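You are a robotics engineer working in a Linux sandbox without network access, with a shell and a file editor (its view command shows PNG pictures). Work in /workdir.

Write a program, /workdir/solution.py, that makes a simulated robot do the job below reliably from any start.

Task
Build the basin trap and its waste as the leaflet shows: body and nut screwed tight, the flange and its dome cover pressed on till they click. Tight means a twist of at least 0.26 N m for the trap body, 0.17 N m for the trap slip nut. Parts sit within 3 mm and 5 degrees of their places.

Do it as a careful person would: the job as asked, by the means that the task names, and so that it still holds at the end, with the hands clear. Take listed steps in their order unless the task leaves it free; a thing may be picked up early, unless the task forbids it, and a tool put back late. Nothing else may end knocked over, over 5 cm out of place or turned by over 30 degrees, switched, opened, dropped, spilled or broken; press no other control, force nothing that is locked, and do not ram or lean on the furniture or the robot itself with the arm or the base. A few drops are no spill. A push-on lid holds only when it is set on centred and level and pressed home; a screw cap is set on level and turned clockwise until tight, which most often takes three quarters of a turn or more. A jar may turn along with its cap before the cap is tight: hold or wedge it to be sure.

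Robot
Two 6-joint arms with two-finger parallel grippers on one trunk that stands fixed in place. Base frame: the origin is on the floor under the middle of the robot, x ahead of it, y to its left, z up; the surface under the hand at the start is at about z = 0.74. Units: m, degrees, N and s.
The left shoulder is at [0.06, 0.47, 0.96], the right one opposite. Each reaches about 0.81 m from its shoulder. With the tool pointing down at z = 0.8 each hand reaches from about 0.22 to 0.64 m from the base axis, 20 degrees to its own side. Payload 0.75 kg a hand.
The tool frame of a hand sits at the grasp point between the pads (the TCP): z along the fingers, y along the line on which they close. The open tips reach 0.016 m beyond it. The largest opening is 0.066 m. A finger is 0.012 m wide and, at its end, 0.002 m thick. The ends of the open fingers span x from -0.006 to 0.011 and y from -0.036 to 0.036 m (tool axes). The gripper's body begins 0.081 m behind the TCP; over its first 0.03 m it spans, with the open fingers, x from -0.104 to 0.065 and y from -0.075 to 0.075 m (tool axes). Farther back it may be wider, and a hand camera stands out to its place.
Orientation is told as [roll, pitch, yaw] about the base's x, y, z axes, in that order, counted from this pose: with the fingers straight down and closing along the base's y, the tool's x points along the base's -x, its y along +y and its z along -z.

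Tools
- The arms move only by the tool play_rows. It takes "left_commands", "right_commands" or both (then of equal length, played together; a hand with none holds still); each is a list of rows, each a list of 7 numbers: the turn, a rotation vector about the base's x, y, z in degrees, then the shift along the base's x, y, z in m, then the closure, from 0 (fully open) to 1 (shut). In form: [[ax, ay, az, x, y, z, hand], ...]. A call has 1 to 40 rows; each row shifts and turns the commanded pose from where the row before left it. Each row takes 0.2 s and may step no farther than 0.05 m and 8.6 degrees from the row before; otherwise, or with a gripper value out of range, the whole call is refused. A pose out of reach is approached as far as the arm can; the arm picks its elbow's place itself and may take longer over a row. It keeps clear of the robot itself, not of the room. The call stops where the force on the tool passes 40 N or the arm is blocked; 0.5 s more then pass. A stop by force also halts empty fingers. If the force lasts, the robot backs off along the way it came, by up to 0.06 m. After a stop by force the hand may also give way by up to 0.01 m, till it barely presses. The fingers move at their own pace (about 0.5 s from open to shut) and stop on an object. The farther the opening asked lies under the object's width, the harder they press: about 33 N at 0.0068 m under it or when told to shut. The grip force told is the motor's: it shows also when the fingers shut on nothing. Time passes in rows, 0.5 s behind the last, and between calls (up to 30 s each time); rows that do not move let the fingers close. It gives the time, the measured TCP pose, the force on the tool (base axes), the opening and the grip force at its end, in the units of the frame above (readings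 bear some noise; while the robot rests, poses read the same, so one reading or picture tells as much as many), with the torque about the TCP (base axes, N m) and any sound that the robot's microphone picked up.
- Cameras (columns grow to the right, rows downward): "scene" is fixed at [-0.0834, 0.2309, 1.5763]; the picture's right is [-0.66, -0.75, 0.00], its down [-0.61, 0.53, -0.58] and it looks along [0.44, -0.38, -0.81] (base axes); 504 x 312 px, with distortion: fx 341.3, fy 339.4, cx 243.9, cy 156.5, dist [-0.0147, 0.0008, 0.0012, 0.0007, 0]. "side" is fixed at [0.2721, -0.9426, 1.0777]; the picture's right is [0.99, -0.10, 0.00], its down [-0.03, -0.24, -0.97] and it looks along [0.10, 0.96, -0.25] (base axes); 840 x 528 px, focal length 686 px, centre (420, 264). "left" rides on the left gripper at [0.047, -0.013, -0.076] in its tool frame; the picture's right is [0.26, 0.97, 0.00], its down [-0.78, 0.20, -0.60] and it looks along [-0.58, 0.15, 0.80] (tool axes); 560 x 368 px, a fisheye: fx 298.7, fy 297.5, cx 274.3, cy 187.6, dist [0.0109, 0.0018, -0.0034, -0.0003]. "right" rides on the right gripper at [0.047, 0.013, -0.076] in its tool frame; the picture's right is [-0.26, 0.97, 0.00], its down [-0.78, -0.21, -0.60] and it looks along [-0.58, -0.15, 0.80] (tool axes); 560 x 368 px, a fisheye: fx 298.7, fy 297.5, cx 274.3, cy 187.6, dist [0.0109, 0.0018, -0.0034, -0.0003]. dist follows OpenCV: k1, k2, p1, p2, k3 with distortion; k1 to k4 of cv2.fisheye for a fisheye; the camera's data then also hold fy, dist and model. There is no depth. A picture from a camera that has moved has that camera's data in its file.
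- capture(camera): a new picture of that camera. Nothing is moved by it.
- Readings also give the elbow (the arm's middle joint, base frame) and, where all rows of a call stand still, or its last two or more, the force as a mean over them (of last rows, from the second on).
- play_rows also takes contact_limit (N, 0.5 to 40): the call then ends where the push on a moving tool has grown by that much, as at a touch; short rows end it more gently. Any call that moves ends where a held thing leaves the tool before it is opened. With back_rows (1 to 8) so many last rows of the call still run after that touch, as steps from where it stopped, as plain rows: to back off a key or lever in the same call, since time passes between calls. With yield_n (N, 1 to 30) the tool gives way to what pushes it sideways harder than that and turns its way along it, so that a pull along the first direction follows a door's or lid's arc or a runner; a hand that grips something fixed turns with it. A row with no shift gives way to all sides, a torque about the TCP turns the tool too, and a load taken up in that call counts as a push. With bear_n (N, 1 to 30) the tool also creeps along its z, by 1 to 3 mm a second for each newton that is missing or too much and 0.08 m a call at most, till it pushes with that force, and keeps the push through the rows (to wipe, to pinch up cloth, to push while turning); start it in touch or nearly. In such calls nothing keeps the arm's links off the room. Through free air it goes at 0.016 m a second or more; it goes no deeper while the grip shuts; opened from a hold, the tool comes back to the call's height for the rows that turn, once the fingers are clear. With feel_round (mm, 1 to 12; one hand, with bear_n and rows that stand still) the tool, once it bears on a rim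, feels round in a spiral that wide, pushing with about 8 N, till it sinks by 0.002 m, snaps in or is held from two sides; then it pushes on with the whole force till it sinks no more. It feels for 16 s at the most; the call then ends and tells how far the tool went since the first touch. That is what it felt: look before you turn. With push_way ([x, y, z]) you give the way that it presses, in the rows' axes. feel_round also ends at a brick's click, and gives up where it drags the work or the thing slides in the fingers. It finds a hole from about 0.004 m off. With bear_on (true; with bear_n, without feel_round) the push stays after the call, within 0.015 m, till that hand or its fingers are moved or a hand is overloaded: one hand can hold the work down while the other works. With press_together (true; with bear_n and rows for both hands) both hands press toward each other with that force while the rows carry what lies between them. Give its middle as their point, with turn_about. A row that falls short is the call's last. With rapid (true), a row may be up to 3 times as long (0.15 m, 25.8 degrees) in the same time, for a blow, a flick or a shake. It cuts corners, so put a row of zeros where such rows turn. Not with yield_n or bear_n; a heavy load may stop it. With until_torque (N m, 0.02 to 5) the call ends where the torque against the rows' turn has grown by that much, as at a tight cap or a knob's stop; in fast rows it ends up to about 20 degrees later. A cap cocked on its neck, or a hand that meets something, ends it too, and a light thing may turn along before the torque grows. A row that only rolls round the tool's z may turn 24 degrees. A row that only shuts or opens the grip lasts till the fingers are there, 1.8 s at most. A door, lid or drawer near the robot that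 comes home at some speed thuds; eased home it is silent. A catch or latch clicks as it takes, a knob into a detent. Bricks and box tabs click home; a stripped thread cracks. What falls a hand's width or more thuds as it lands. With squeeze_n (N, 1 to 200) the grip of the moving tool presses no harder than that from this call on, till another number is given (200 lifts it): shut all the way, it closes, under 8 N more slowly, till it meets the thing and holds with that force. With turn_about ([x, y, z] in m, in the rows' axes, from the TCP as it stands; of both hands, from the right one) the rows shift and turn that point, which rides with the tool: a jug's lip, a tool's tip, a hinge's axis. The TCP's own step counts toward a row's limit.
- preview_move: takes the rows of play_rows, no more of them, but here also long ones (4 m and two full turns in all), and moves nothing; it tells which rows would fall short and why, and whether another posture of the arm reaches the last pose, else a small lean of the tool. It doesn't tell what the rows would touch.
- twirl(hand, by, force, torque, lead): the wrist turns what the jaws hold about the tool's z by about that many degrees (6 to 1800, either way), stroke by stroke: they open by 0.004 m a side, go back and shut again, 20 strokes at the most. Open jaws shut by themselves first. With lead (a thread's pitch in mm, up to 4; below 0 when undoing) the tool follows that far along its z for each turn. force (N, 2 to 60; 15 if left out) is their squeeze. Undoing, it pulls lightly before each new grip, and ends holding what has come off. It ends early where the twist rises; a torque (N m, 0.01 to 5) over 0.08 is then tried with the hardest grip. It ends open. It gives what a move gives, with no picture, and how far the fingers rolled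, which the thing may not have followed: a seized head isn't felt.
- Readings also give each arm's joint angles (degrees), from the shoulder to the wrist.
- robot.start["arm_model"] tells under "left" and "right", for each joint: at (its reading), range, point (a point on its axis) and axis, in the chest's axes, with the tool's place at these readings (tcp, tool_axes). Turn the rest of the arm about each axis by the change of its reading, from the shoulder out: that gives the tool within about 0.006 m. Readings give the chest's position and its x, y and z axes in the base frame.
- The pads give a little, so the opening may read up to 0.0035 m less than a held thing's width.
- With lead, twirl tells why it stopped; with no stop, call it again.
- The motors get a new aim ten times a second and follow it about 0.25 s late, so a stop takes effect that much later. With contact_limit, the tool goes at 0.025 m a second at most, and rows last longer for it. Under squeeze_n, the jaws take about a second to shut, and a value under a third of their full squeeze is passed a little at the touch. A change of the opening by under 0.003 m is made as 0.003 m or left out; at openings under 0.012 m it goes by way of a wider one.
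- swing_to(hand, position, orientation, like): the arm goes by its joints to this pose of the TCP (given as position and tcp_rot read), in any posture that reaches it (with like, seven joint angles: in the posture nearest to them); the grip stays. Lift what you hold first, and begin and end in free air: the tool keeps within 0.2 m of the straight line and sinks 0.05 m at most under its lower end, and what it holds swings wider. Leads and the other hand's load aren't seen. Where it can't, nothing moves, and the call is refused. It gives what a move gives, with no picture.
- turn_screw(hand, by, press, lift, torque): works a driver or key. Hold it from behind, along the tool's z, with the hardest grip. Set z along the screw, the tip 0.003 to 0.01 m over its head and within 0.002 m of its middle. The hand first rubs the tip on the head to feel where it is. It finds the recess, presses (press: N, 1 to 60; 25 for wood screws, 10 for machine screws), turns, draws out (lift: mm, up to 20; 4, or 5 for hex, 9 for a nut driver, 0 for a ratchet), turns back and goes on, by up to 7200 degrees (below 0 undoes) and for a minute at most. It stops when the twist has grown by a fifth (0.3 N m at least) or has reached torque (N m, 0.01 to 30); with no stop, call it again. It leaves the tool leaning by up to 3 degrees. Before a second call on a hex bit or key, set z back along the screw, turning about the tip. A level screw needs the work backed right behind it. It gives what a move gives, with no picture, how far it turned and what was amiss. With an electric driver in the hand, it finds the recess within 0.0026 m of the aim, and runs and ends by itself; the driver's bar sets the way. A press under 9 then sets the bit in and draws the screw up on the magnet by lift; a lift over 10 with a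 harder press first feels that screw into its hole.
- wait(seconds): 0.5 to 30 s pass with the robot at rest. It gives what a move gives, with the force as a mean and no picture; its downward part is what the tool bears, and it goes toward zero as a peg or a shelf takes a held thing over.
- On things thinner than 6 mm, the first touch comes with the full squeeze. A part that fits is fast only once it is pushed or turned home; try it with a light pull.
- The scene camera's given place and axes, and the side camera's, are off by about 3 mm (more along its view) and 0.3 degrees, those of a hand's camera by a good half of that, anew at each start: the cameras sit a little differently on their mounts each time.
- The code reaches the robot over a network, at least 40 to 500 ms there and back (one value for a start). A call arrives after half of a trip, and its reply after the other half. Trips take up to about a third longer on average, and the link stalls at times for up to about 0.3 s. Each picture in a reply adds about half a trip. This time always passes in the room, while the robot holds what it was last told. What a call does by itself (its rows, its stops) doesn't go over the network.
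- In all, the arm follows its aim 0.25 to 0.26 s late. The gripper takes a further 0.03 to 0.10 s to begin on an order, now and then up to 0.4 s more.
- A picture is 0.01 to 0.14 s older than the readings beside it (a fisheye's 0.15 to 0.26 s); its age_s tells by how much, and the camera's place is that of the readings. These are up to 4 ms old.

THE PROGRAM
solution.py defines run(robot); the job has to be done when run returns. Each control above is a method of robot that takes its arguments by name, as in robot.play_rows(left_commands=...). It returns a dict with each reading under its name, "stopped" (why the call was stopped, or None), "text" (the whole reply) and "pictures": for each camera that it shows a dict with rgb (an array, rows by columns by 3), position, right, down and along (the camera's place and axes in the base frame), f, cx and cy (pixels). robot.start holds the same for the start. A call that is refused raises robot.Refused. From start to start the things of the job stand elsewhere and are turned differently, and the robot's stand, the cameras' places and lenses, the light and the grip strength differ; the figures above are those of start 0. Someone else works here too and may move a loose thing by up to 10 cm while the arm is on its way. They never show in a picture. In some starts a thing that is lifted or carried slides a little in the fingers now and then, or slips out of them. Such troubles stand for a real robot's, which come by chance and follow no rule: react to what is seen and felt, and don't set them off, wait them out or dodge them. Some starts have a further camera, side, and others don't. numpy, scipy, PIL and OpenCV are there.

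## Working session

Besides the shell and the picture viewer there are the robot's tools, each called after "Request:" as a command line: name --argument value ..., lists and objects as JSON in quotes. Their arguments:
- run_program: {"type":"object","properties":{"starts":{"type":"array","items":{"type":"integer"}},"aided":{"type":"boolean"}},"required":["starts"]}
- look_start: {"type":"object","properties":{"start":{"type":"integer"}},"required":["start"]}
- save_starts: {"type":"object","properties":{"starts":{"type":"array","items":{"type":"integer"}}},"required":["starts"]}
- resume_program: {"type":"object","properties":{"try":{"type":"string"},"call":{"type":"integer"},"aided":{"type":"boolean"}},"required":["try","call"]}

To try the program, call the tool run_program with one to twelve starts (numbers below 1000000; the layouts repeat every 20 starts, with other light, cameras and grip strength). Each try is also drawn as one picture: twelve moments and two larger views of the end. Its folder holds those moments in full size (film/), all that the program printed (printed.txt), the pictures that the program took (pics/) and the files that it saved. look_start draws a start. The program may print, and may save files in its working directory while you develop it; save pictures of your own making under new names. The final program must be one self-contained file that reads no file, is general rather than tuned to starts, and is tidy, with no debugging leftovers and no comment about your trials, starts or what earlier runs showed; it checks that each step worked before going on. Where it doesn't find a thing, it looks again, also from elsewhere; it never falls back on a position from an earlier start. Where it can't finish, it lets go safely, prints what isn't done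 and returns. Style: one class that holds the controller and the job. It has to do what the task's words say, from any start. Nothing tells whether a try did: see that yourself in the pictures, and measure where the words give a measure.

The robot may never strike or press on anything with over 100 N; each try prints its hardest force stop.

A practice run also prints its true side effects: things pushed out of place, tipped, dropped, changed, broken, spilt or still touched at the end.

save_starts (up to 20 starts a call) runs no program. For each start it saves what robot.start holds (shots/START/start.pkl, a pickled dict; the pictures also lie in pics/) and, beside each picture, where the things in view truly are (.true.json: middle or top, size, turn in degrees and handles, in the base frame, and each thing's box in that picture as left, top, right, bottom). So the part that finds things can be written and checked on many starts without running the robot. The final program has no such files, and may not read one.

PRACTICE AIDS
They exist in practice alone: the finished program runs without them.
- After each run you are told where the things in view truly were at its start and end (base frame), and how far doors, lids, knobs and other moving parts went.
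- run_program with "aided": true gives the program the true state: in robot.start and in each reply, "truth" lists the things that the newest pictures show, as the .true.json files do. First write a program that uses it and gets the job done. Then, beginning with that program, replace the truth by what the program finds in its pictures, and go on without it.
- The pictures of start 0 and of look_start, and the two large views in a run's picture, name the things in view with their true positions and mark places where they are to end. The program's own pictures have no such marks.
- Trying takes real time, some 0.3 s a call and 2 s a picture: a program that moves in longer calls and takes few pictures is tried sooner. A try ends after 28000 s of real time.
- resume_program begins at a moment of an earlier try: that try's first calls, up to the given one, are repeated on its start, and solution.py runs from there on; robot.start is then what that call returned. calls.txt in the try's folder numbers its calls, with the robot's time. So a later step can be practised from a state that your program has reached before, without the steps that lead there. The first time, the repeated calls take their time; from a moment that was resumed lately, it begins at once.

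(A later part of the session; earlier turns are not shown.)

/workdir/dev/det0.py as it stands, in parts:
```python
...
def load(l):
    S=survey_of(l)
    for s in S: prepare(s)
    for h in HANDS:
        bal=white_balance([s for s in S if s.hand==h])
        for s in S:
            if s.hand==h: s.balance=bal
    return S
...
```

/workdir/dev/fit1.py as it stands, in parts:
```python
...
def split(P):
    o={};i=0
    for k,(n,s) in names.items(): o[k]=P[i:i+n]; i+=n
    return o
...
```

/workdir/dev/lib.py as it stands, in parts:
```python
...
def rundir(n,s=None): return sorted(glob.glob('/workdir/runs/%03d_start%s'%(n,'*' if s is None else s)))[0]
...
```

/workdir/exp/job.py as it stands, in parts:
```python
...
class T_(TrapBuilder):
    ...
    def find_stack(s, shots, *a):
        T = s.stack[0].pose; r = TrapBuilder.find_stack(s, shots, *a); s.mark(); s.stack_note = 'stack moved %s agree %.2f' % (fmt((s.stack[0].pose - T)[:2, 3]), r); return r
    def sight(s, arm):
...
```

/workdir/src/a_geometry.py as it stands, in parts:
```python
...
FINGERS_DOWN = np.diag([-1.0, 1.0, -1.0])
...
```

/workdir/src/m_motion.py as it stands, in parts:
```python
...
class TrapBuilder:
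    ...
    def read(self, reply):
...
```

View /workdir/start0/pics/000_side.png

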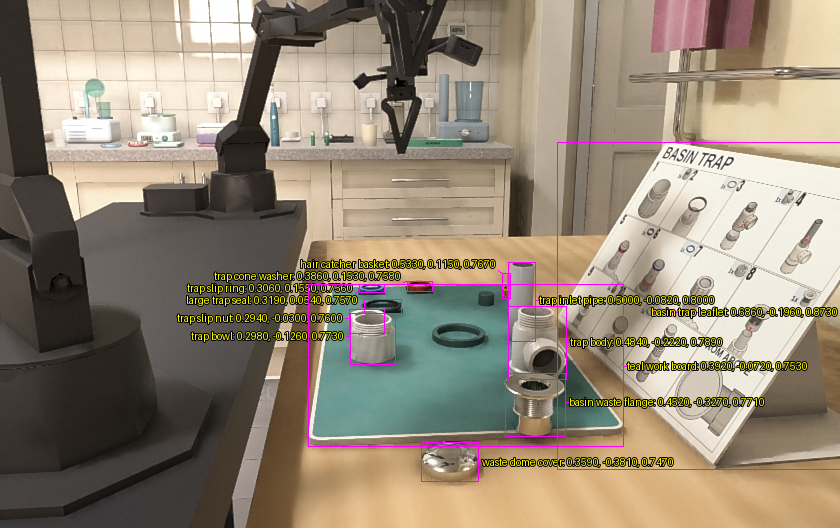

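```bash
cd /workdir && ls runs/036_start45 runs/036_start42 && grep -E "stroke|SETBACK|STEP|site" runs/036_start45/printed.txt | cut -c1-420 | head -50
```

```text
runs/036_start42:
calls.txt
ck_01_bowl.pkl
ck_02_bowl.pkl
ck_03_seal.pkl
ck_04_seal.pkl
ck_05_seal.pkl
ck_06_body.pkl
ck_07_pipe.pkl
ck_08_washer.pkl
ck_09_ring.pkl
ck_10_nut.pkl
ck_11_flange.pkl
ck_12_basket.pkl
ck_13_basket.pkl
ck_14_dome.pkl
ck_work0.pkl
ck_work1.pkl
ck_work2.pkl
ck_work3.pkl
ck_work4.pkl
film
film.png
log.pkl
pics
printed.txt
shots.pkl
solution.py

runs/036_start45:
calls.txt
ck_01_bowl.pkl
ck_02_bowl.pkl
ck_03_seal.pkl
ck_04_seal.pkl
ck_05_body.pkl
ck_06_body.pkl
ck_07_body.pkl
ck_08_body.pkl
ck_09_body.pkl
ck_work0.pkl
ck_work1.pkl
ck_work2.pkl
ck_work3.pkl
ck_work4.pkl
ck_work5.pkl
ck_work6.pkl
film
film.png
log.pkl
pics
printed.txt
shots.pkl
solution.py
[50 133s] === STEP bowl
[50 133s] site [-112.0, -84.0, 0.0] reach [0.52 0.52] in way []
[53 165s] SETBACK the bowl is not where it was ['work', 'carry_on', 'build_in', 'build_in', 'place_bowl', 'fetch', 'pick']
[81 248s] === STEP bowl
[81 248s] site [-112.0, -84.0, 0.0] reach [0.52 0.52] in way []
[109 312s] === STEP seal
[273 654s] SETBACK the seal would not go home ['work', 'work', 'carry_on', 'build_in', 'build_in', 'seat']
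[301 732s] === STEP seal
[304 754s] === STEP body
[371 894s] stroke right q5 -157..158 20:0.10/0.0/z134.1 20:0.07/0.3/z133.7 20:0.06/0.3/z133.3 20:0.03/0.0/z133.0 20:0.03/0.3/z132.7 20:0.07/0.3/z132.1 20:0.02/0.2/z132.0
[391 938s] stroke right q5 -162..153 20:0.06/0.0/z132.9 20:0.05/0.2/z132.3 20:0.02/0.1/z131.7 20:0.05/0.2/z131.5 20:0.02/0.1/z130.7 20:0.03/0.1/z130.5 20:0.04/0.0/z129.9
[411 982s] stroke right q5 -162..153 20:0.03/0.2/z130.5 20:0.04/0.1/z130.0 20:0.03/0.3/z129.3 20:0.01/0.4/z128.8 20:0.04/0.0/z128.2 20:0.07/0.2/z127.7 20:0.04/0.1/z127.1
[434 1029s] stroke right q5 -162..89 20:0.03/0.2/z127.1 20:0.04/0.3/z126.5 20:0.07/0.1/z125.9 20:0.16/0.7/z125.8 28:0.22/0.9/z125.7 30:0.25/0.8/z125.0 32:0.17/0.8/z124.3 34:0.27/1.1/z124.2 36:0.16/0.9/z124.0 38:0.28/1.2/z124.0
[455 1071s] stroke right q5 -162..45 20:0.09/0.6/z127.4 20:0.15/0.6/z127.3 20:0.17/0.8/z127.3 28:0.18/0.7/z127.2 30:0.25/1.0/z127.2 32:0.28/1.2/z127.1 34:0.21/0.8/z126.6 36:0.25/1.0/z126.6 38:0.21/0.7/z124.0
[475 1108s] stroke right q5 -162..-34 20:0.18/0.5/z124.3 28:0.27/0.9/z124.3 30:0.22/0.7/z124.2 32:0.27/1.0/z124.2 34:0.32/1.4/z124.2 36:0.31/1.2/z124.1 38:0.34/1.2/z124.0 38:0.31/1.3/z124.0
[498 1153s] stroke right q5 -161..135 20:0.12/0.4/z125.4 20:0.09/0.3/z125.1 20:0.15/0.5/z124.8 20:0.08/0.5/z124.6 20:0.18/0.8/z124.6 28:0.18/1.0/z124.5 30:0.23/0.9/z124.5 32:0.29/1.3/z124.4 34:0.30/1.1/z124.4 36:0.26/1.2/z124.4 38:0.26/1.0/z124.2
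[516 1194s] stroke right q5 -161..153 20:0.15/0.4/z126.0 20:0.10/0.4/z125.7 20:0.10/0.4/z125.5 20:0.13/0.5/z125.4 20:0.08/0.3/z125.3 20:0.16/0.6/z124.9 20:0.12/0.5/z124.5
[538 1237s] stroke right q5 -161..12 20:0.15/0.8/z124.0 20:0.21/0.8/z124.1 28:0.26/1.0/z123.9 30:0.24/0.8/z123.9 32:0.31/1.0/z123.9 34:0.39/1.4/z123.8 34:0.30/1.0/z123.9 36:0.33/1.2/z124.0 38:0.31/1.1/z124.1
[541 1241s] SETBACK the body would not come tight ['work', 'work', 'carry_on', 'build_in', 'build_in', 'screw']
[569 1317s] === STEP body
[589 1382s] stroke right q5 -161..153 20:0.14/0.6/z126.5 20:0.19/0.4/z126.4 20:0.13/0.3/z126.0 20:0.12/0.5/z125.9 20:0.06/0.6/z125.9 20:0.19/0.7/z125.6 20:0.21/0.8/z125.7
[609 1427s] stroke right q5 -161..153 20:0.19/0.5/z124.0 20:0.11/0.2/z124.0 20:0.05/0.2/z124.0 20:0.16/0.4/z124.2 20:0.15/0.4/z124.1 20:0.16/0.2/z124.0 20:0.21/0.7/z123.9
[629 1471s] stroke right q5 -160..154 20:0.14/0.1/z124.5 20:0.21/0.0/z124.1 20:0.22/0.1/z124.1 20:0.11/0.0/z124.2 20:0.16/0.1/z124.1 20:0.10/0.1/z124.2 20:0.15/0.0/z124.1
[649 1516s] stroke right q5 -161..160 20:0.19/0.1/z126.3 20:0.20/0.2/z126.2 20:0.20/0.3/z126.1 20:0.20/0.3/z125.9 20:0.23/0.1/z126.0 28:0.22/0.4/z125.8 20:0.18/0.2/z125.8 20:0.17/0.1/z125.8
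[669 1561s] stroke right q5 -160..154 20:0.15/0.1/z125.2 20:0.16/0.2/z124.8 20:0.12/0.3/z125.0 20:0.13/0.1/z124.5 20:0.18/0.0/z124.3 20:0.20/0.3/z124.3 20:0.19/0.1/z124.2
[693 1612s] stroke right q5 -160..160 20:0.15/0.1/z125.7 20:0.23/0.2/z125.4 28:0.27/0.5/z125.1 30:0.29/0.4/z125.0 32:0.32/0.6/z124.6 34:0.30/0.5/z124.3 36:0.22/0.1/z124.2 20:0.17/0.1/z124.1 20:0.19/0.2/z124.2 20:0.15/0.1/z124.0 20:0.10/0.1/z124.0
[713 1656s] stroke right q5 -160..154 20:0.04/0.1/z125.4 20:0.19/0.2/z125.1 20:0.19/0.4/z124.8 20:0.18/0.2/z124.7 20:0.22/0.4/z124.7 20:0.20/0.5/z124.1 20:0.17/0.4/z124.0
[734 1703s] stroke right q5 -160..160 20:0.10/0.3/z126.0 20:0.19/0.4/z124.6 20:0.28/0.6/z124.3 28:0.20/0.7/z124.1 20:0.21/0.5/z124.0 20:0.17/0.5/z124.3 20:0.20/0.5/z124.0 20:0.11/0.3/z123.9
[754 1748s] stroke right q5 -161..153 20:0.18/0.1/z124.2 20:0.13/0.1/z124.2 20:0.14/0.3/z124.0 20:0.19/0.2/z124.1 20:0.11/0.0/z124.0 20:0.12/0.2/z124.1 20:0.12/0.5/z124.0
[757 1752s] SETBACK the body would not come tight ['work', 'work', 'carry_on', 'build_in', 'build_in', 'screw']
[785 1826s] === STEP body
[805 1895s] stroke left q5 157..-158 20:0.13/0.6/z123.6 20:0.17/0.5/z123.5 20:0.13/0.5/z123.6 20:0.07/0.3/z123.3 20:0.18/0.4/z123.5 20:0.06/0.5/z123.5 20:0.05/0.2/z123.4
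[825 1939s] stroke left q5 157..-158 20:0.15/0.8/z128.1 20:0.15/0.6/z124.0 20:0.19/0.6/z124.0 20:0.21/0.6/z123.6 20:0.13/0.2/z123.7 20:0.11/0.3/z123.6 20:0.08/0.5/z123.5
[845 1983s] stroke left q5 157..-158 20:0.13/0.7/z124.4 20:0.18/0.9/z123.9 20:0.06/0.4/z123.9 20:0.12/0.5/z123.6 20:0.03/0.4/z123.5 20:0.14/0.6/z123.3 20:0.20/0.7/z123.3
[865 2027s] stroke left q5 157..-160 20:0.14/1.0/z123.3 20:0.01/0.4/z123.6 20:0.20/0.6/z123.2 28:0.15/0.5/z123.1 20:0.13/0.4/z123.4 20:0.09/0.5/z123.4 20:0.14/0.5/z123.1 20:0.09/0.5/z123.3
[885 2071s] stroke left q5 157..-158 20:0.01/0.3/z124.6 20:0.03/0.1/z123.5 20:0.18/0.8/z123.2 20:0.18/0.4/z123.2 20:0.14/0.5/z123.2 20:0.07/0.2/z123.2 20:0.10/0.6/z123.2
[903 2111s] stroke left q5 157..-158 20:0.11/0.7/z124.8 20:0.08/0.4/z124.7 20:0.08/0.2/z124.2 20:0.16/0.3/z124.1 20:0.09/0.3/z123.9 20:0.12/0.4/z123.3 20:0.13/0.5/z123.3
[926 2159s] stroke left q5 157..-160 20:0.09/0.4/z123.6 20:0.06/0.1/z123.3 20:0.11/0.2/z123.3 20:0.10/0.1/z123.2 20:0.08/0.0/z123.2 20:0.25/0.5/z123.3 28:0.21/0.7/z123.3 30:0.23/0.7/z123.2 32:0.23/0.8/z123.2 34:0.25/0.9/z123.2
[944 2198s] stroke left q5 157..-69 20:0.04/0.4/z125.9 20:0.11/0.3/z125.8 20:0.12/0.1/z125.3 20:0.13/0.0/z124.2
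[944 2198s] SETBACK the arm was stopped: stopped in row 11 (left hand): the held thing left the tool; the commanded pose is now the measured one ['work', 'carry_on', 'build_in', 'build_in', 'screw', 'stroke', 'stroke']
[974 2278s] === STEP body
[995 2344s] stroke left q5 157..-157 20:0.15/0.8/z126.5 20:0.07/0.4/z126.3 20:0.12/0.6/z126.1 20:0.16/0.5/z125.9 20:0.21/0.8/z125.7 20:0.08/0.3/z124.4 20:0.10/0.5/z123.0
[1013 2384s] stroke left q5 157..-157 20:0.21/0.8/z123.2 20:0.20/0.7/z123.2 20:0.14/0.8/z123.0 20:0.09/0.3/z123.0 20:0.11/0.6/z123.0 20:0.11/0.4/z123.0 20:0.16/0.1/z122.9
[1033 2428s] stroke left q5 157..-157 20:0.17/0.3/z123.2 20:0.07/0.2/z123.0 20:0.08/0.3/z123.2 20:0.13/0.1/z122.9 20:0.15/0.0/z123.1 20:0.07/0.1/z123.1 20:0.17/0.1/z123.0
[1053 2472s] stroke left q5 158..-157 20:0.21/0.2/z123.2 20:0.13/0.3/z123.1 20:0.19/0.3/z123.2 20:0.19/0.7/z123.1 20:0.12/0.1/z123.1 20:0.20/0.5/z123.0 20:0.07/0.0/z123.3
[1070 2512s] stroke left q5 158..-157 20:0.07/0.3/z122.9 20:0.15/0.7/z123.3 20:0.20/0.7/z123.0 20:0.17/0.8/z122.8 20:0.14/0.6/z123.0 20:0.20/0.6/z123.1 20:0.18/0.4/z123.1
[1090 2556s] stroke left q5 158..-156 20:0.03/0.1/z125.7 20:0.11/0.5/z125.3 20:0.13/0.8/z125.4 20:0.18/0.6/z125.2 20:0.17/0.6/z125.2 20:0.16/0.8/z125.1 20:0.11/0.5/z125.0
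[1109 2599s] stroke left q5 158..-156 20:0.13/1.0/z123.1 20:0.03/0.8/z123.1 20:0.15/1.1/z123.0 20:0.18/1.3/z123.0 20:0.15/1.0/z123.0 20:0.12/0.9/z122.9 20:0.17/0.9/z122.9
[1129 2643s] stroke left q5 158..-157 20:0.14/0.7/z124.9 20:0.06/0.6/z122.9 20:0.18/0.7/z122.8 20:0.14/0.9/z122.8 20:0.15/1.0/z122.8 20:0.15/0.9/z122.8 20:0.13/0.7/z123.0
[1149 2687s] stroke left q5 158..-156 20:0.18/1.1/z126.1 20:0.11/0.8/z125.8 20:0.19/1.3/z125.6 20:0.18/1.2/z125.2 20:0.14/1.1/z125.3 20:0.17/1.0/z124.9 20:0.18/1.3/z124.5
```

View /workdir/runs/036_start42/film.png

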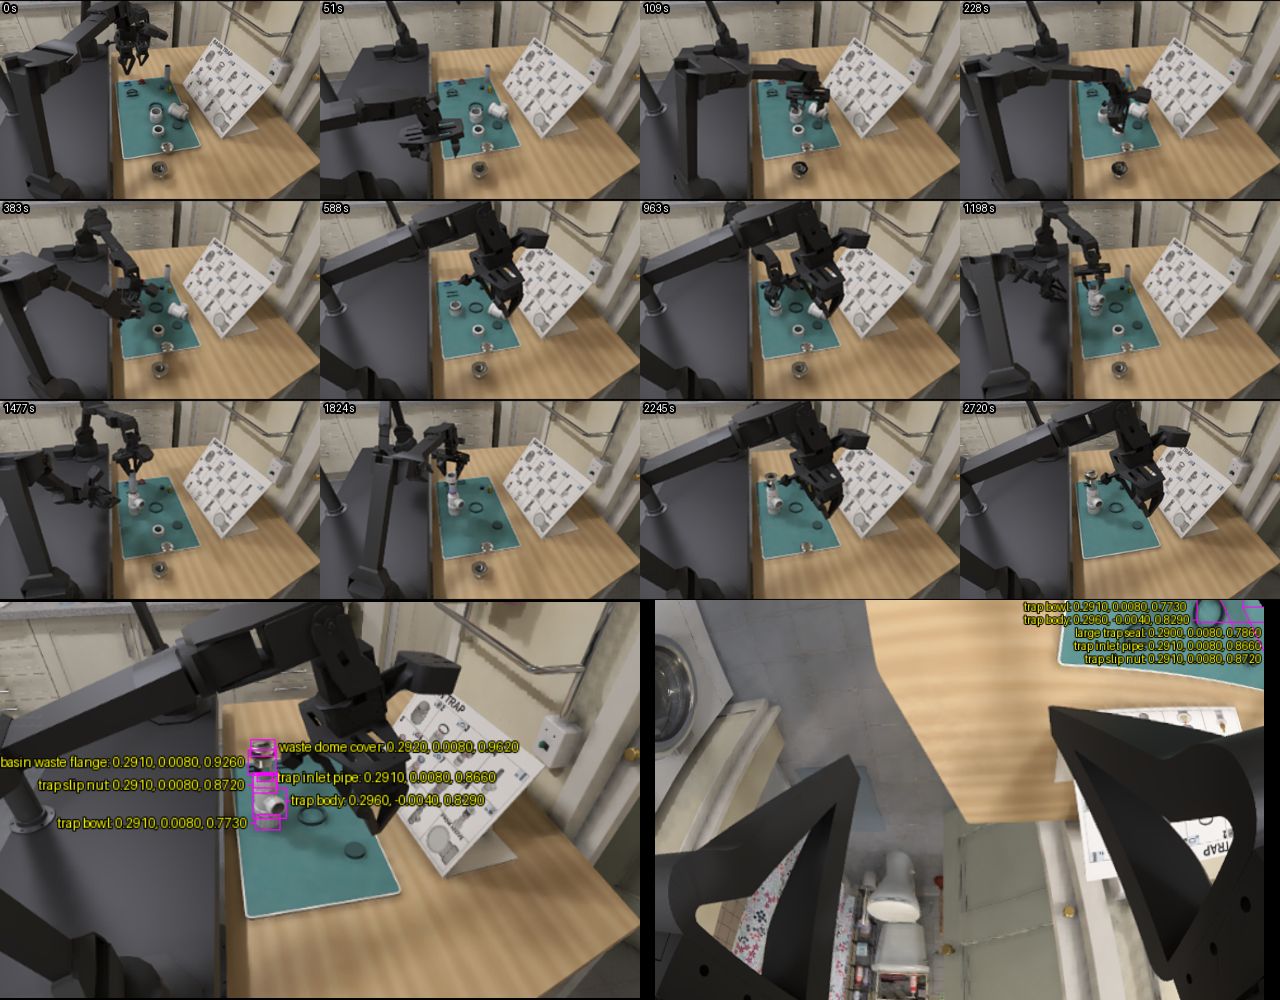

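```bash
cd /workdir && ls runs/036_start42/film start0 start0/pics shots | head -70; ls shots/0 2>/dev/null; python - <<'E'
import json,glob
f=sorted(glob.glob('/workdir/shots/*/*scene*.true.json')+glob.glob('/workdir/shots/*/pics/*scene*.true.json'))[0]
print(f); d=json.load(open(f)); print(json.dumps(d)[:2500])
E
```

```text
runs/036_start42/film:
00_0s.png
01_51s.png
02_109s.png
03_228s.png
04_383s.png
05_588s.png
06_963s.png
07_1198s.png
08_1477s.png
09_1824s.png
10_2245s.png
11_2720s.png

shots:
0
1
10
11
12
13
14
15
16
17
18
19
2
3
4
5
6
7
8
9

start0:
pics

start0/pics:
000_left.json
000_left.png
000_right.json
000_right.png
000_scene.json
000_scene.png
000_side.json
000_side.png
pics
start.pkl
/workdir/shots/0/pics/000_scene.true.json
{"time_s": 0.0, "things": [{"name": "trap bowl", "centre": [0.298, -0.126, 0.773], "size": [0.056, 0.056, 0.05], "yaw": -74.0, "tilt": 0, "foot_top_z": [0.748, 0.798], "box": [241, 161, 262, 186]}, {"name": "large trap seal", "centre": [0.319, 0.054, 0.757], "size": [0.057, 0.057, 0.004], "yaw": -91.0, "tilt": 0, "foot_top_z": [0.755, 0.759], "box": [185, 199, 207, 218]}, {"name": "trap inlet pipe", "centre": [0.5, -0.082, 0.8], "size": [0.032, 0.032, 0.105], "yaw": 155.0, "tilt": 0, "foot_top_z": [0.748, 0.853], "box": [188, 117, 202, 148]}, {"name": "trap cone washer", "centre": [0.386, 0.153, 0.758], "size": [0.041, 0.041, 0.007], "yaw": -91.0, "tilt": 0, "foot_top_z": [0.755, 0.762], "box": [143, 206, 158, 221]}, {"name": "trap slip ring", "centre": [0.306, 0.155, 0.756], "size": [0.041, 0.041, 0.003], "yaw": -91.0, "tilt": 0, "foot_top_z": [0.755, 0.758], "box": [159, 227, 175, 243]}, {"name": "hair catcher basket", "centre": [0.533, 0.115, 0.767], "size": [0.026, 0.026, 0.038], "yaw": -171.0, "tilt": 0, "foot_top_z": [0.748,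 0.786], "box": [133, 167, 140, 177]}, {"name": "trap body", "centre": [0.484, -0.222, 0.789], "size": [0.084, 0.058, 0.082], "yaw": -91.0, "tilt": 0, "foot_top_z": [0.748, 0.83], "box": [223, 104, 249, 133]}, {"name": "trap slip nut", "centre": [0.294, -0.03, 0.76], "size": [0.051, 0.051, 0.024], "yaw": -161.0, "tilt": 0, "foot_top_z": [0.748, 0.772], "box": [217, 187, 236, 207]}, {"name": "basin waste flange", "centre": [0.452, -0.327, 0.771], "size": [0.059, 0.059, 0.046], "yaw": -118.0, "tilt": 0, "foot_top_z": [0.748, 0.794], "box": [257, 98, 276, 118]}, {"name": "waste dome cover", "centre": [0.359, -0.381, 0.747], "size": [0.052, 0.052, 0.015], "yaw": -157.0, "tilt": 0, "foot_top_z": [0.74, 0.755], "box": [289, 116, 306, 129]}, {"name": "teal work board", "centre": [0.392, -0.072, 0.753], "size": [0.53, 0.32, 0.026], "yaw": -91.0, "tilt": 0, "foot_top_z": [0.74, 0.766], "box": [121, 98, 317, 266]}, {"name": "basin trap leaflet", "centre": [0.686, -0.196, 0.873], "size": [0.42, 0.193, 0.265], "yaw": -87.0, "tilt": 0, "foot_top_z": [0.74, 1.005], "box": [104, -5, 254, 145]}]}
```

```bash
cd /workdir && python - <<'E'
import cv2,glob,json,numpy as np
best=[]
for f in glob.glob('shots/*/pics/000_side.true.json'):
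    d=json.load(open(f))
    for t in d['things']:
        if 'leaflet' in t['name']:
            b=t['box']; best.append(((min(b[2],840)-b[0])*(b[3]-b[1]),f,b))
best.sort(reverse=True); print(best[:5])
ims=[]
for _,f,b in best[:2]:
    im=cv2.imread(f.replace('.true.json','.png')); c=im[max(b[1],0):b[3],max(b[0],0):b[2]]; ims.append(cv2.resize(c,(700,700),interpolation=cv2.INTER_CUBIC))
cv2.imwrite('v/a.png',np.hstack(ims))
E
ls v | head -30
```

```text
[(101700, 'shots/11/pics/000_side.true.json', [540, 58, 840, 397]), (97416, 'shots/3/pics/000_side.true.json', [511, 101, 839, 398]), (92541, 'shots/0/pics/000_side.true.json', [557, 142, 840, 469]), (85840, 'shots/5/pics/000_side.true.json', [461, 130, 757, 420]), (84903, 'shots/1/pics/000_side.true.json', [0, 129, 273, 440])]
a.png
b.png
hands0.png
hands1.png
leaf3.png
loc1.pkl
scenes0.png
scenes1.png
side0.png
sides0.png
sides1.png
sides2.png
sides3.png
```

View /workdir/v/a.png

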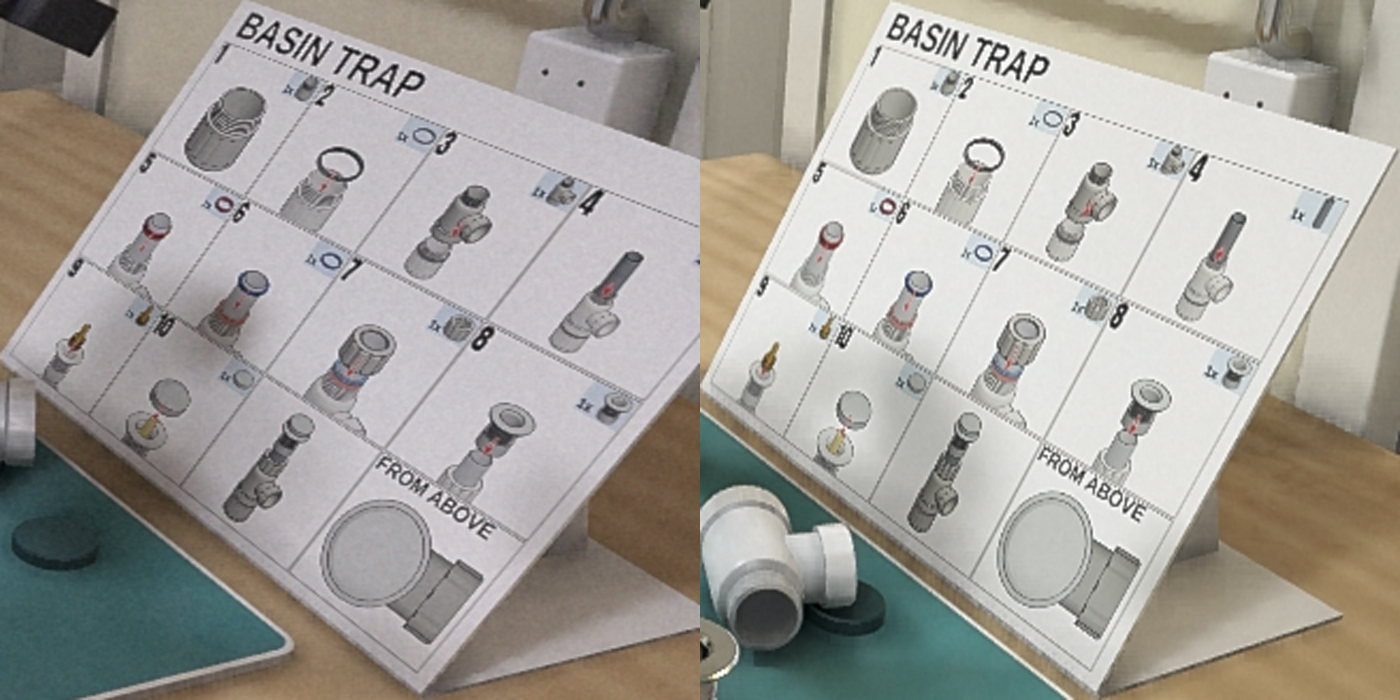

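```bash
cd /workdir && for s in 42 44 54 60; do echo == $s; grep -E "stroke|STEP (body|nut)|site" runs/036_start$s/printed.txt | cut -c1-260 | awk '/stroke/{l=$0; n++; if (index($0," 28:")) print l; next} {print}' ; done; grep -l "0.46" runs/0[12]*/printed.txt | head
```

```text
== 42
[50 130s] site [-76.0, 0.0, 0.0] reach [0.52 0.53] in way []
[81 247s] site [-76.0, -12.0, 0.0] reach [0.52 0.53] in way []
[474 1089s] === STEP body
[607 1369s] stroke left q5 155..-153 20:0.01/0.4/z126.6 20:0.04/0.3/z125.9 20:0.05/0.0/z125.5 20:0.14/0.2/z124.9 28:0.23/0.7/z124.7 30:0.30/0.9/z123.7 32:0.33/0.8/z123.7 32:0.10/0.1/z124.0 20:0.24/0.3/z123.8 28:0.29/0.6/z123.7 30:0.20/0.8/z123.8 32:0.31/1.2/z1
[628 1410s] stroke left q5 155..-39 20:0.11/0.3/z125.3 20:0.11/0.4/z125.3 20:0.16/0.5/z125.0 28:0.30/1.2/z123.9 30:0.34/0.9/z123.8 30:0.24/1.0/z123.8 32:0.22/1.2/z123.7 34:0.34/1.0/z123.6
[815 1780s] === STEP nut
[946 2067s] stroke left q5 155..-35 20:0.10/0.3/z135.1 20:0.23/0.5/z135.2 20:0.12/0.6/z135.0 20:0.21/0.6/z135.0 28:0.26/1.2/z134.6
== 44
[50 136s] site [-112.0, -108.0, 0.0] reach [0.52 0.58] in way ['nut']
[186 446s] === STEP body
[318 742s] stroke right q5 -152..156 20:0.00/0.1/z126.8 20:0.03/0.2/z126.9 20:0.03/0.2/z126.4 20:0.09/0.8/z123.7 20:0.13/0.9/z124.1 28:0.16/1.2/z123.8 30:0.24/1.1/z123.8 32:0.29/1.5/z123.8 34:0.22/1.1/z123.9 36:0.26/1.2/z123.9 38:0.34/1.8/z124.0 38:0.26/1.4/z1
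[337 780s] stroke right q5 -162..-58 20:0.18/0.8/z126.1 28:0.17/1.1/z124.0 30:0.25/1.5/z124.0 32:0.35/1.5/z124.0 32:0.29/1.3/z124.0 34:0.33/1.4/z124.0
[479 1075s] === STEP nut
[599 1356s] stroke right q5 -162..160 20:0.03/0.0/z133.3 20:0.06/0.1/z133.0 20:0.06/0.1/z132.4 20:0.15/0.3/z131.9 28:0.13/0.0/z127.2 20:0.12/0.1/z124.7 20:0.12/0.1/z123.3 20:0.08/0.1/z123.2
[622 1407s] stroke right q5 -162..145 20:0.16/0.5/z137.0 28:0.05/0.2/z136.9 20:0.21/0.5/z136.5 28:0.20/0.5/z135.7 30:0.19/0.5/z130.8 32:0.24/0.3/z129.5 34:0.12/0.2/z122.6 20:0.15/0.1/z122.3 20:0.14/0.2/z122.5 20:0.19/0.3/z122.3 28:0.29/0.7/z122.4 28:0.29/0.7/z
== 54
[50 139s] site [-112.0, -24.0, 0.0] reach [0.52 0.63] in way ['nut']
[111 340s] site [-112.0, -24.0, 0.0] reach [0.52 0.63] in way []
[327 895s] === STEP body
[468 1204s] stroke right q5 -156..160 20:0.01/0.2/z126.9 20:0.07/0.5/z126.5 20:0.00/0.4/z126.3 20:0.08/0.4/z126.0 20:0.17/0.8/z125.8 28:0.12/0.4/z123.7 20:0.10/0.5/z123.8 20:0.09/0.8/z123.6
[487 1244s] stroke right q5 -156..-41 20:0.22/1.2/z126.0 28:0.18/1.5/z126.2 30:0.27/1.2/z126.0 32:0.23/1.3/z125.1 34:0.29/1.6/z124.9 36:0.29/1.5/z124.1 38:0.33/1.8/z123.6
[507 1283s] stroke right q5 -155..5 20:0.13/1.0/z126.4 20:0.24/1.4/z126.2 28:0.20/1.3/z123.6 30:0.20/1.2/z123.5 32:0.26/1.4/z123.4 34:0.28/1.7/z123.5 36:0.31/1.9/z123.4 38:0.31/1.6/z123.6
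[525 1318s] stroke right q5 -156..-52 20:0.19/0.9/z123.7 28:0.22/1.2/z123.6 30:0.30/1.6/z123.5 32:0.27/1.6/z123.5 34:0.37/2.0/z123.5 34:0.36/1.8/z123.3
[857 1959s] === STEP nut
[978 2250s] stroke right q5 -155..128 20:0.00/0.4/z133.7 20:0.05/0.3/z133.1 20:0.06/0.5/z132.5 20:0.11/0.6/z132.1 20:0.16/0.7/z131.5 28:0.19/0.8/z129.5 30:0.19/1.0/z129.4 32:0.17/0.8/z129.0 34:0.28/1.5/z128.8 34:0.25/1.4/z128.7
== 60
[50 130s] site [-112.0, 60.0, 0.0] reach [0.51 0.53] in way ['nut']
[230 490s] === STEP body
[342 726s] stroke right q5 -154..96 20:0.09/0.3/z126.6 20:0.05/0.6/z126.2 20:0.05/0.3/z125.9 20:0.20/0.6/z125.5 28:0.17/0.7/z124.4 30:0.17/0.6/z124.4 32:0.25/1.1/z124.3 34:0.30/1.4/z124.3 36:0.40/1.6/z124.1 36:0.38/1.4/z124.1
[500 1012s] === STEP nut
[624 1276s] stroke left q5 156..-104 20:0.03/0.2/z137.4 20:0.03/0.4/z137.1 20:0.07/0.6/z136.6 20:0.11/0.7/z136.6 20:0.18/0.7/z136.5 28:0.20/1.1/z136.4 30:0.29/1.3/z136.2 30:0.24/1.2/z136.1
runs/014_start0/printed.txt
runs/015_start0/printed.txt
runs/016_start0/printed.txt
runs/017_start0/printed.txt
runs/018_start0/printed.txt
runs/019_start0/printed.txt
runs/021_start0/printed.txt
runs/025_start0/printed.txt
runs/026_start0/printed.txt
```

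```bash
cd /workdir && ls exp; grep -n "twirl\|until_torque" exp/*.py | cut -c1-200 | head; for r in runs/01[4-9]* runs/02[0-7]*; do echo $r $(grep -ciE "stroke|torque|twist" $r/printed.txt); done
```

```text
e1.py
e10.py
e2.py
e3.py
e4.py
e5.py
e6.py
e7.py
e8.py
e9.py
job.py
proto.py
runs/014_start0 2
runs/015_start0 0
runs/016_start0 0
runs/017_start0 0
runs/018_start0 0
runs/019_start0 0
runs/020_start0 0
runs/021_start0 0
runs/022_start0 0
runs/023_start0 0
runs/024_start0 0
runs/025_start0 0
runs/026_start0 1
runs/027_start0 0
```

```bash
cd /workdir && cat > dev/tq.py <<'E'
exec(open('/workdir/dev/lib.py').read())
n,s,a,b=map(int,sys.argv[1:5]); L=pickle.load(open(rundir(n,s)+'/log.pkl','rb'))
for name,kw,r,k in L:
    if a<=k<=b and name=='play_rows':
        h='left' if 'left_commands' in kw else 'right'
        axes=Rotation.from_euler("xyz", r[h+"_tcp_rot"], degrees=True).as_matrix()@FINGERS_DOWN
        R=np.array(kw[h+'_commands'])
        print(k,h[0],'turn %.1f'%R[:,2].sum(),'q5',r[h+'_joint angles'][6],'T',r[h+'_torque'],'axial %.3f'%(-axes[:,2]@r[h+'_torque']),'F',r[h+'_ft_force'])
E
python dev/tq.py 36 45 364 371; python dev/tq.py 36 45 424 436;  python dev/tq.py 36 60 332 343
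```

```text
364 l turn 37.4 q5 -0.2 T [-0.04, 0.0, 0.0] axial 0.010 F [-1.8, 0.5, -1.5]
365 r turn -44.9 q5 -112.0 T [0.0, -0.19, 0.1] axial 0.100 F [-0.2, 0.7, 18.1]
366 r turn -44.9 q5 -67.4 T [-0.28, 0.03, 0.07] axial 0.052 F [2.0, 3.9, 19.2]
367 r turn -44.9 q5 -22.4 T [-0.09, 0.05, 0.06] axial 0.054 F [0.4, 1.7, 14.9]
368 r turn -44.9 q5 22.8 T [0.02, 0.2, 0.03] axial 0.030 F [1.6, 3.9, 17.5]
369 r turn -44.9 q5 67.5 T [-0.01, 0.11, 0.03] axial 0.028 F [1.5, 3.7, 17.7]
370 r turn -44.8 q5 112.7 T [0.13, 0.05, 0.07] axial 0.078 F [2.0, 4.4, 19.7]
371 r turn -44.8 q5 157.8 T [0.13, 0.05, 0.02] axial 0.028 F [1.0, -0.3, 17.4]
424 r turn 0.0 q5 -162.1 T [-0.16, 0.04, 0.05] axial 0.039 F [1.6, 3.9, 0.4]
425 r turn -44.6 q5 -117.3 T [-0.01, 0.02, 0.03] axial 0.029 F [0.8, 1.2, 16.9]
426 r turn -44.9 q5 -72.4 T [-0.1, -0.06, 0.04] axial 0.034 F [0.8, 0.5, 14.9]
427 r turn -44.9 q5 -27.2 T [-0.18, 0.07, 0.07] axial 0.059 F [2.1, 2.6, 17.6]
428 r turn -44.9 q5 17.1 T [-0.06, -0.06, 0.16] axial 0.156 F [-2.1, -3.2, 13.8]
429 r turn -11.9 q5 29.0 T [0.15, -0.05, 0.22] axial 0.229 F [-2.1, -3.0, 18.7]
430 r turn -12.0 q5 41.2 T [0.19, -0.1, 0.25] axial 0.261 F [-2.4, -4.4, 19.7]
431 r turn -12.0 q5 53.1 T [0.09, -0.06, 0.17] axial 0.175 F [-1.4, -0.9, 24.3]
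432 r turn -11.9 q5 64.9 T [0.29, -0.14, 0.27] axial 0.288 F [-1.2, 1.2, 26.0]
433 r turn -11.9 q5 77.0 T [0.24, -0.23, 0.16] axial 0.175 F [-3.4, -1.4, 25.6]
434 r turn -11.9 q5 88.7 T [0.15, -0.17, 0.28] axial 0.289 F [-0.8, 0.6, 28.4]
435 r turn 1.5 q5 88.7 T [-0.04, 0.06, 0.02] axial 0.017 F [-1.1, -1.7, 0.4]
436 r turn 0.0 q5 88.7 T [-0.15, 0.07, -0.01] axial -0.020 F [-0.1, 0.6, 0.8]
332 r turn 0.0 q5 -154.5 T [0.01, 0.02, 0.01] axial 0.009 F [1.0, -0.9, -0.3]
333 r turn -45.0 q5 -109.7 T [-0.14, 0.11, 0.09] axial 0.087 F [-0.1, 2.3, 15.9]
334 r turn -45.0 q5 -65.0 T [0.05, 0.04, 0.05] axial 0.049 F [0.4, -0.3, 13.4]
335 r turn -45.0 q5 -19.8 T [-0.2, 0.16, 0.05] axial 0.047 F [1.3, 2.8, 17.7]
336 r turn -45.0 q5 24.9 T [0.08, -0.08, 0.2] axial 0.201 F [-1.9, -4.6, 13.9]
337 r turn -12.0 q5 36.8 T [0.07, 0.22, 0.17] axial 0.165 F [0.4, 1.8, 23.2]
338 r turn -12.0 q5 48.9 T [0.37, -0.08, 0.17] axial 0.172 F [-4.5, -4.9, 19.6]
339 r turn -12.0 q5 60.4 T [0.22, 0.04, 0.25] axial 0.248 F [0.0, 0.2, 25.6]
340 r turn -12.0 q5 72.1 T [0.15, -0.08, 0.3] axial 0.301 F [-2.7, -1.6, 26.8]
341 r turn -12.0 q5 83.9 T [0.01, 0.02, 0.4] axial 0.399 F [-0.4, 0.0, 31.1]
342 r turn -12.0 q5 96.1 T [0.08, 0.02, 0.38] axial 0.379 F [0.5, 0.3, 30.7]
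343 r turn 1.8 q5 96.5 T [-0.05, 0.0, -0.03] axial -0.030 F [-2.1, -2.2, -0.9]
```

```bash
cd /workdir && for s in 42 44 54 60; do echo == $s; grep -E "regrip" runs/036_start$s/printed.txt | sed -E 's/.*regrip (\w+) at \[[^,]*, [^,]*, ([0-9.]+)\].* z \[([0-9.]+),.*/\1 \2\/\3/' | tr '\n' ';'; echo; done; grep -hE " hold " runs/036_start*/printed.txt | awk '{print}' | python -c "
import sys,re
for l in sys.stdin:
    m=re.search(r'change \[([^\]]*)\]',l); v=[float(x) for x in m.group(1).split(',')]
    if max(map(abs,v))>2.5: print(l.strip()[:140])
"
```

```text
== 42
body 46.6/46.0;body 44.5/44.0;body 41.5/41.0;body 40.3/40.0;nut 121.0/121.0;nut 118.8/118.0;nut 115.6/116.0;nut 113.3/113.0;nut 112.3/112.0;
== 44
body 46.3/47.0;body 43.8/44.0;body 41.0/41.0;body 40.0/40.0;nut 120.5/121.0;nut 117.9/118.0;nut 115.4/116.0;nut 110.9/113.0;nut 114.3/112.0;
== 54
body 46.3/47.0;body 44.2/44.0;body 41.7/41.0;body 40.1/40.0;body 40.1/40.0;body 39.6/40.0;nut 120.3/121.0;nut 118.4/118.0;nut 115.9/116.0;nut 112.2/113.0;
== 60
body 46.4/46.0;body 44.0/44.0;body 41.7/41.0;nut 121.2/121.0;nut 117.8/118.0;nut 115.8/116.0;nut 113.0/113.0;
[490 1122s] hold body change [3.8, -0.2, -0.3] [-0.7  0.7 -0.4] agree 0.26 gap 39.0
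[1066 2306s] hold basket change [-2.1, 1.8, -3.5] [ -2.4 -14.1   0.1] agree 0.10 gap 10.5
[549 1377s] hold pipe change [2.9, 0.7, -0.7] [-0.3  3.  -0. ] agree 0.18 gap 30.9
[596 1462s] hold pipe change [2.9, -0.4, -0.8] [0.5 2.3 0. ] agree 0.15 gap 30.9
[636 1528s] hold pipe change [3.5, 0.3, -1.8] [-0.3  3.1 -0. ] agree 0.14 gap 30.9
[850 1948s] hold ring change [-0.7, -0.2, -3.4] [ 0.6 -9.8 -0. ] agree 0.09 gap 38.5
[1100 2474s] hold flange change [0.6, -0.8, -3.7] [ 0.6 -1.3 -0. ] agree 0.18 gap 56.4
[962 1835s] hold basket change [-2.6, 1.7, 1.7] [-2.1 -3.   0. ] agree 0.07 gap 10.8
```

```bash
cd /workdir && for s in 42 45 54; do echo == $s; awk '/=== STEP seal/{p=1} /=== STEP body/{p=0} p' runs/036_start$s/printed.txt | grep -E "sight|dipped|lowered|inspect|proud|SETB" | cut -c1-200 | sed -E 's/base tilt \[[^]]*\] //; s/stack moved //' | head -44; done
```

```text
== 42
[130 358s] sight: off axis [-1.0, -3.1] z 70.5 tilt [0.4 2.1] [0.0, 1.3] agree 0.25
[134 363s] sight: off axis [0.8, 0.4] z 55.9 tilt [-0.3 -0.5] [0.4, -0.4] agree 0.23
[139 372s]   dipped in 5 off [1.0, -1.8, 3.2] F [0.5, -1.2, 3.7]
[143 380s]   lowered: left [0.7, -1.4, 2.4] in 4 push 9.0 F [0.0, 2.0, 6.3]
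[145 380s] sight: off axis [0.9, -2.1] z 55.0 tilt [-0.9  2.2] [-0.3, 0.2] agree 0.22
[148 382s] sight: off axis [0.1, 0.8] z 55.4 tilt [ 0.6 -1. ] [0.1, -0.2] agree 0.22
[151 388s]   dipped in 2 off [1.0, -1.4, 3.8] F [-1.4, 0.7, 4.4]
[155 397s]   lowered: left [0.3, -1.1, 3.2] in 4 push 9.0 F [-1.4, 4.8, 8.4]
[157 397s] sight: off axis [1.0, -0.6] z 53.1 tilt [ 0.2 -1.6] [-0.2, -0.1] agree 0.23
[161 401s] sight: off axis [-0.7, 1.7] z 52.0 tilt [ 0.3 -1. ] [0.1, -0.3] agree 0.23
[172 419s]   dipped in 8 off [0.2, -0.7, 1.4] F [2.5, -4.1, -0.1]
[174 423s]   lowered: left [0.6, 1.0, 0.4] in 2 push 3.0 F [-2.2, 3.1, -0.6]
[176 423s] sight: off axis [1.5, 1.1] z 51.8 tilt [-0.5 -0.6] [-0.2, -0.1] agree 0.24
[180 427s] sight: off axis [-0.3, 1.2] z 51.2 tilt [ 0.1 -0.7] [-0.0, -0.1] agree 0.23
[192 447s]   dipped in 11 off [0.6, -1.4, 5.3] F [-1.5, 3.4, -0.8]
[194 451s]   lowered: left [-0.0, 0.4, 0.1] in 2 push 0.0 F [-1.0, 1.3, -1.4]
[196 451s] sight: off axis [-0.3, 0.5] z 52.7 tilt [0.8 0.7] [-0.0, 0.2] agree 0.24
[203 459s] inspect seal at [-76.3, -9.9, 45.4] tilt 0.6 (0.256, True) [0.0, 0.2] agree 0.23  | true mid [-76.0, -10.0, 47.0] tilt 1 z [44.0, 50.0]
[203 459s]   proud 9.6
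[215 494s]   dipped in 4 off [-0.7, -0.4, -0.6] F [-2.4, -3.9, -0.4]
[223 510s]   lowered: left [-0.2, -0.0, 0.6] in 8 push 12.0 F [0.2, 0.9, 9.3]
[227 514s] inspect seal at [-76.4, -10.8, 37.9] tilt 2.2 (0.278, True) [-0.2, 0.2] agree 0.28  | true mid [-76.0, -10.0, 38.0] tilt 0 z [36.0, 40.0]
[227 514s]   proud 2.4
[236 538s]   dipped in 1 off [-0.1, -0.3, 1.5] F [-1.0, 3.0, 0.1]
[250 563s]   lowered: left [-0.3, -0.3, 1.0] in 14 push 30.0 F [-1.0, 1.5, 24.3]
[256 574s] inspect seal at [-75.7, -11.2, 37.6] tilt 3.4 (0.234, True) [1.2, -1.3] agree 0.28  | true mid [-75.0, -11.0, 38.0] tilt 0 z [36.0, 40.0]
[256 574s]   proud 2.5
[271 612s]   dipped in 7 off [-0.5, -0.1, -0.5] F [-2.1, -3.1, -1.5]
[276 622s]   lowered: left [0.3, -0.0, 0.4] in 5 push 0.0 F [1.2, 0.3, -0.7]
[280 626s] inspect seal at [-75.6, -12.1, 37.3] tilt 3.9 (0.272, True) [-0.4, 0.2] agree 0.29  | true mid [-75.0, -11.0, 38.0] tilt 0 z [36.0, 40.0]
[280 626s]   proud 2.3
[297 663s]   dipped in 11 off [-0.1, 0.7, -2.5] F [-0.8, 1.7, -1.0]
[309 684s]   lowered: left [-0.2, -0.4, 0.7] in 12 push 30.0 F [0.1, -1.5, 26.9]
[312 688s] SETBACK the seal would not go home ['work', 'work', 'carry_on', 'build_in', 'build_in', 'seat']
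[343 787s] inspect seal at [-75.3, -12.9, 37.2] tilt 2.9 (0.174, True) [-0.4, -0.8] agree 0.23  | true mid [-75.0, -11.0, 38.0] tilt 0 z [36.0, 40.0]
[343 787s]   proud 1.9
[361 825s]   dipped in 11 off [0.6, 1.0, -0.6] F [-0.8, -0.9, -0.9]
[364 831s]   lowered: left [0.8, -0.6, 0.5] in 3 push 0.0 F [-2.0, -3.3, 0.5]
[368 835s] inspect seal at [-75.2, -11.9, 38.6] tilt 1.1 (0.272, True) [0.1, -0.1] agree 0.28  | true mid [-75.0, -11.0, 38.0] tilt 0 z [36.0, 40.0]
[368 835s]   proud 2.8
[376 858s]   dipped in 2 off [-0.4, 0.6, -0.6] F [1.6, -3.8, 0.6]
[388 879s]   lowered: left [-1.1, 0.0, 0.5] in 12 push 27.0 F [1.0, -0.6, 22.8]
[394 890s] inspect seal at [-74.9, -11.9, 38.3] tilt 4.4 (0.24, True) [0.1, -0.6] agree 0.29  | true mid [-75.0, -12.0, 38.0] tilt 0 z [36.0, 40.0]
[394 890s]   proud 3.4
== 45
[126 349s] sight: off axis [0.8, -1.2] z 69.2 tilt [-0.6  0.4] [-0.1, -0.2] agree 0.11
[130 354s] sight: off axis [0.6, 0.1] z 53.7 tilt [ 0.9 -0.4] [0.1, 0.3] agree 0.11
[140 372s]   dipped in 7 off [-0.0, -0.8, 2.0] F [1.5, -3.4, 0.3]
[141 374s]   lowered: left [0.4, -1.2, 0.5] in 1 push 0.0 F [1.1, -3.3, -0.1]
[143 374s] sight: off axis [0.3, -1.4] z 52.3 tilt [0.7 1.2] [0.2, 0.1] agree 0.10
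[147 378s] sight: off axis [0.9, -0.5] z 54.9 tilt [-2.5 -1.7] [0.1, 0.0] agree 0.13
[153 389s]   dipped in 5 off [0.1, -0.5, 4.1] F [-2.4, 6.2, 0.3]
[155 393s]   lowered: left [-0.7, 1.0, -0.5] in 2 push 0.0 F [-2.0, 3.0, -0.6]
[157 393s] sight: off axis [-0.0, 1.0] z 51.3 tilt [1.5 1.8] [-0.2, -0.1] agree 0.11
[164 403s] inspect seal at [-109.7, -85.6, 46.9] tilt 1.5 (0.244, True) [0.2, 0.0] agree 0.21  | true mid [-111.0, -85.0, 49.0] tilt 2 z [46.0, 53.0]
[164 403s]   proud 11.3
[182 450s]   dipped in 10 off [-0.2, 0.4, 1.0] F [-1.5, 3.0, -0.9]
[192 470s]   lowered: left [0.2, 0.5, 0.5] in 10 push 15.0 F [-2.4, 2.9, 7.3]
[198 482s] inspect seal at [-110.0, -85.7, 39.5] tilt 1.6 (0.203, True) [0.2, -0.6] agree 0.21  | true mid [-111.0, -85.0, 38.0] tilt 0 z [36.0, 40.0]
[198 482s]   proud 3.9
[208 513s]   dipped in 3 off [-0.4, -0.3, -1.0] F [-1.4, -3.6, -0.3]
[222 537s]   lowered: left [0.5, 0.6, 1.0] in 14 push 30.0 F [-1.4, -0.7, 4.6]
[228 549s] inspect seal at [-109.0, -84.9, 37.9] tilt 2.4 (0.242, True) [1.5, 1.6] agree 0.25  | true mid [-109.0, -84.0, 38.0] tilt 0 z [36.0, 40.0]
[228 549s]   proud 2.5
[240 581s]   dipped in 5 off [-1.2, 1.4, -3.8] F [-1.8, 4.0, 0.2]
[242 586s]   lowered: left [-0.4, 1.9, 0.3] in 2 push 0.0 F [-1.4, 2.3, 0.3]
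[248 597s] inspect seal at [-108.7, -83.6, 39.8] tilt 1.8 (0.199, True) [-0.0, 0.3] agree 0.21  | true mid [-109.0, -83.0, 38.0] tilt 0 z [36.0, 40.0]
[248 597s]   proud 4.2
[266 642s]   dipped in 11 off [0.5, -0.0, -2.0] F [-2.0, -4.0, 0.0]
[270 650s]   lowered: left [0.4, 0.8, 0.5] in 4 push 0.0 F [0.4, 1.4, 5.5]
[273 654s] SETBACK the seal would not go home ['work', 'work', 'carry_on', 'build_in', 'build_in', 'seat']
[304 754s] inspect seal at [-108.1, -82.5, 36.4] tilt 1.2 (0.127, True) [0.8, 1.2] agree 0.18  | true mid [-109.0, -82.0, 38.0] tilt 0 z [36.0, 40.0]
[304 754s]   proud 0.7
== 54
[162 463s] sight: off axis [-0.3, 0.1] z 63.2 tilt [1.9 1.6] [-0.7, -0.1] agree 0.21
[166 469s] sight: off axis [1.1, 1.1] z 52.5 tilt [-0.8  0.2] [0.2, 0.7] agree 0.18
[173 483s]   dipped in 4 off [-0.3, 0.3, -0.0] F [-4.5, 7.0, -0.4]
[173 483s]   lowered: left [-0.3, 0.4, -0.5] in 0 push 0 F [-4.5, 7.0, -0.4]
[175 483s] sight: off axis [-0.1, -0.0] z 51.0 tilt [-0.2  0.6] [-0.4, 0.3] agree 0.16
[182 493s] inspect seal at [-111.9, -22.7, 46.9] tilt 1.5 (0.247, True) [0.1, -0.3] agree 0.23  | true mid [-112.0, -23.0, 49.0] tilt 0 z [47.0, 51.0]
[182 493s]   proud 11.3
[201 543s]   dipped in 11 off [-0.9, 0.8, 0.7] F [-2.4, -3.6, -0.5]
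[210 562s]   lowered: left [-0.3, 0.9, 0.5] in 9 push 15.0 F [2.8, 3.1, 14.2]
[216 576s] inspect seal at [-113.0, -24.5, 37.8] tilt 4.4 (0.23, True) [-1.1, -1.1] agree 0.27  | true mid [-113.0, -25.0, 39.0] tilt 0 z [36.0, 41.0]
[216 576s]   proud 2.9
[228 613s]   dipped in 6 off [-1.0, -0.3, -2.8] F [1.6, 2.5, -0.4]
[233 623s]   lowered: left [0.8, 0.5, 0.5] in 5 push 3.0 F [3.8, 2.5, 4.4]
[239 635s] inspect seal at [-112.7, -24.8, 37.4] tilt 3.2 (0.26, True) [0.2, 1.0] agree 0.20  | true mid [-113.0, -24.0, 38.0] tilt 0 z [36.0, 41.0]
[239 635s]   proud 2.2
[258 682s]   dipped in 11 off [-1.6, -1.0, -2.3] F [3.7, 3.5, -1.2]
[262 691s]   lowered: left [-1.2, -1.4, 0.6] in 4 push 3.0 F [-1.5, -0.7, 2.2]
[268 705s] inspect seal at [-112.5, -23.5, 38.0] tilt 4.8 (0.238, True) [0.2, 0.4] agree 0.27  | true mid [-113.0, -24.0, 38.0] tilt 0 z [36.0, 40.0]
[268 705s]   proud 3.2
[279 740s]   dipped in 4 off [-0.0, -0.0, -1.1] F [0.5, -0.9, -0.2]
[288 758s]   lowered: left [0.1, 0.6, 0.2] in 9 push 15.0 F [1.3, 2.0, 13.3]
[291 762s] SETBACK the seal would not go home ['work', 'work', 'carry_on', 'build_in', 'build_in', 'seat']
[327 895s] inspect seal at [-112.5, -23.1, 36.1] tilt 0.9 (0.201, True) [0.2, 0.6] agree 0.25  | true mid [-113.0, -24.0, 38.0] tilt 0 z [36.0, 40.0]
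[327 895s]   proud 0.3
```

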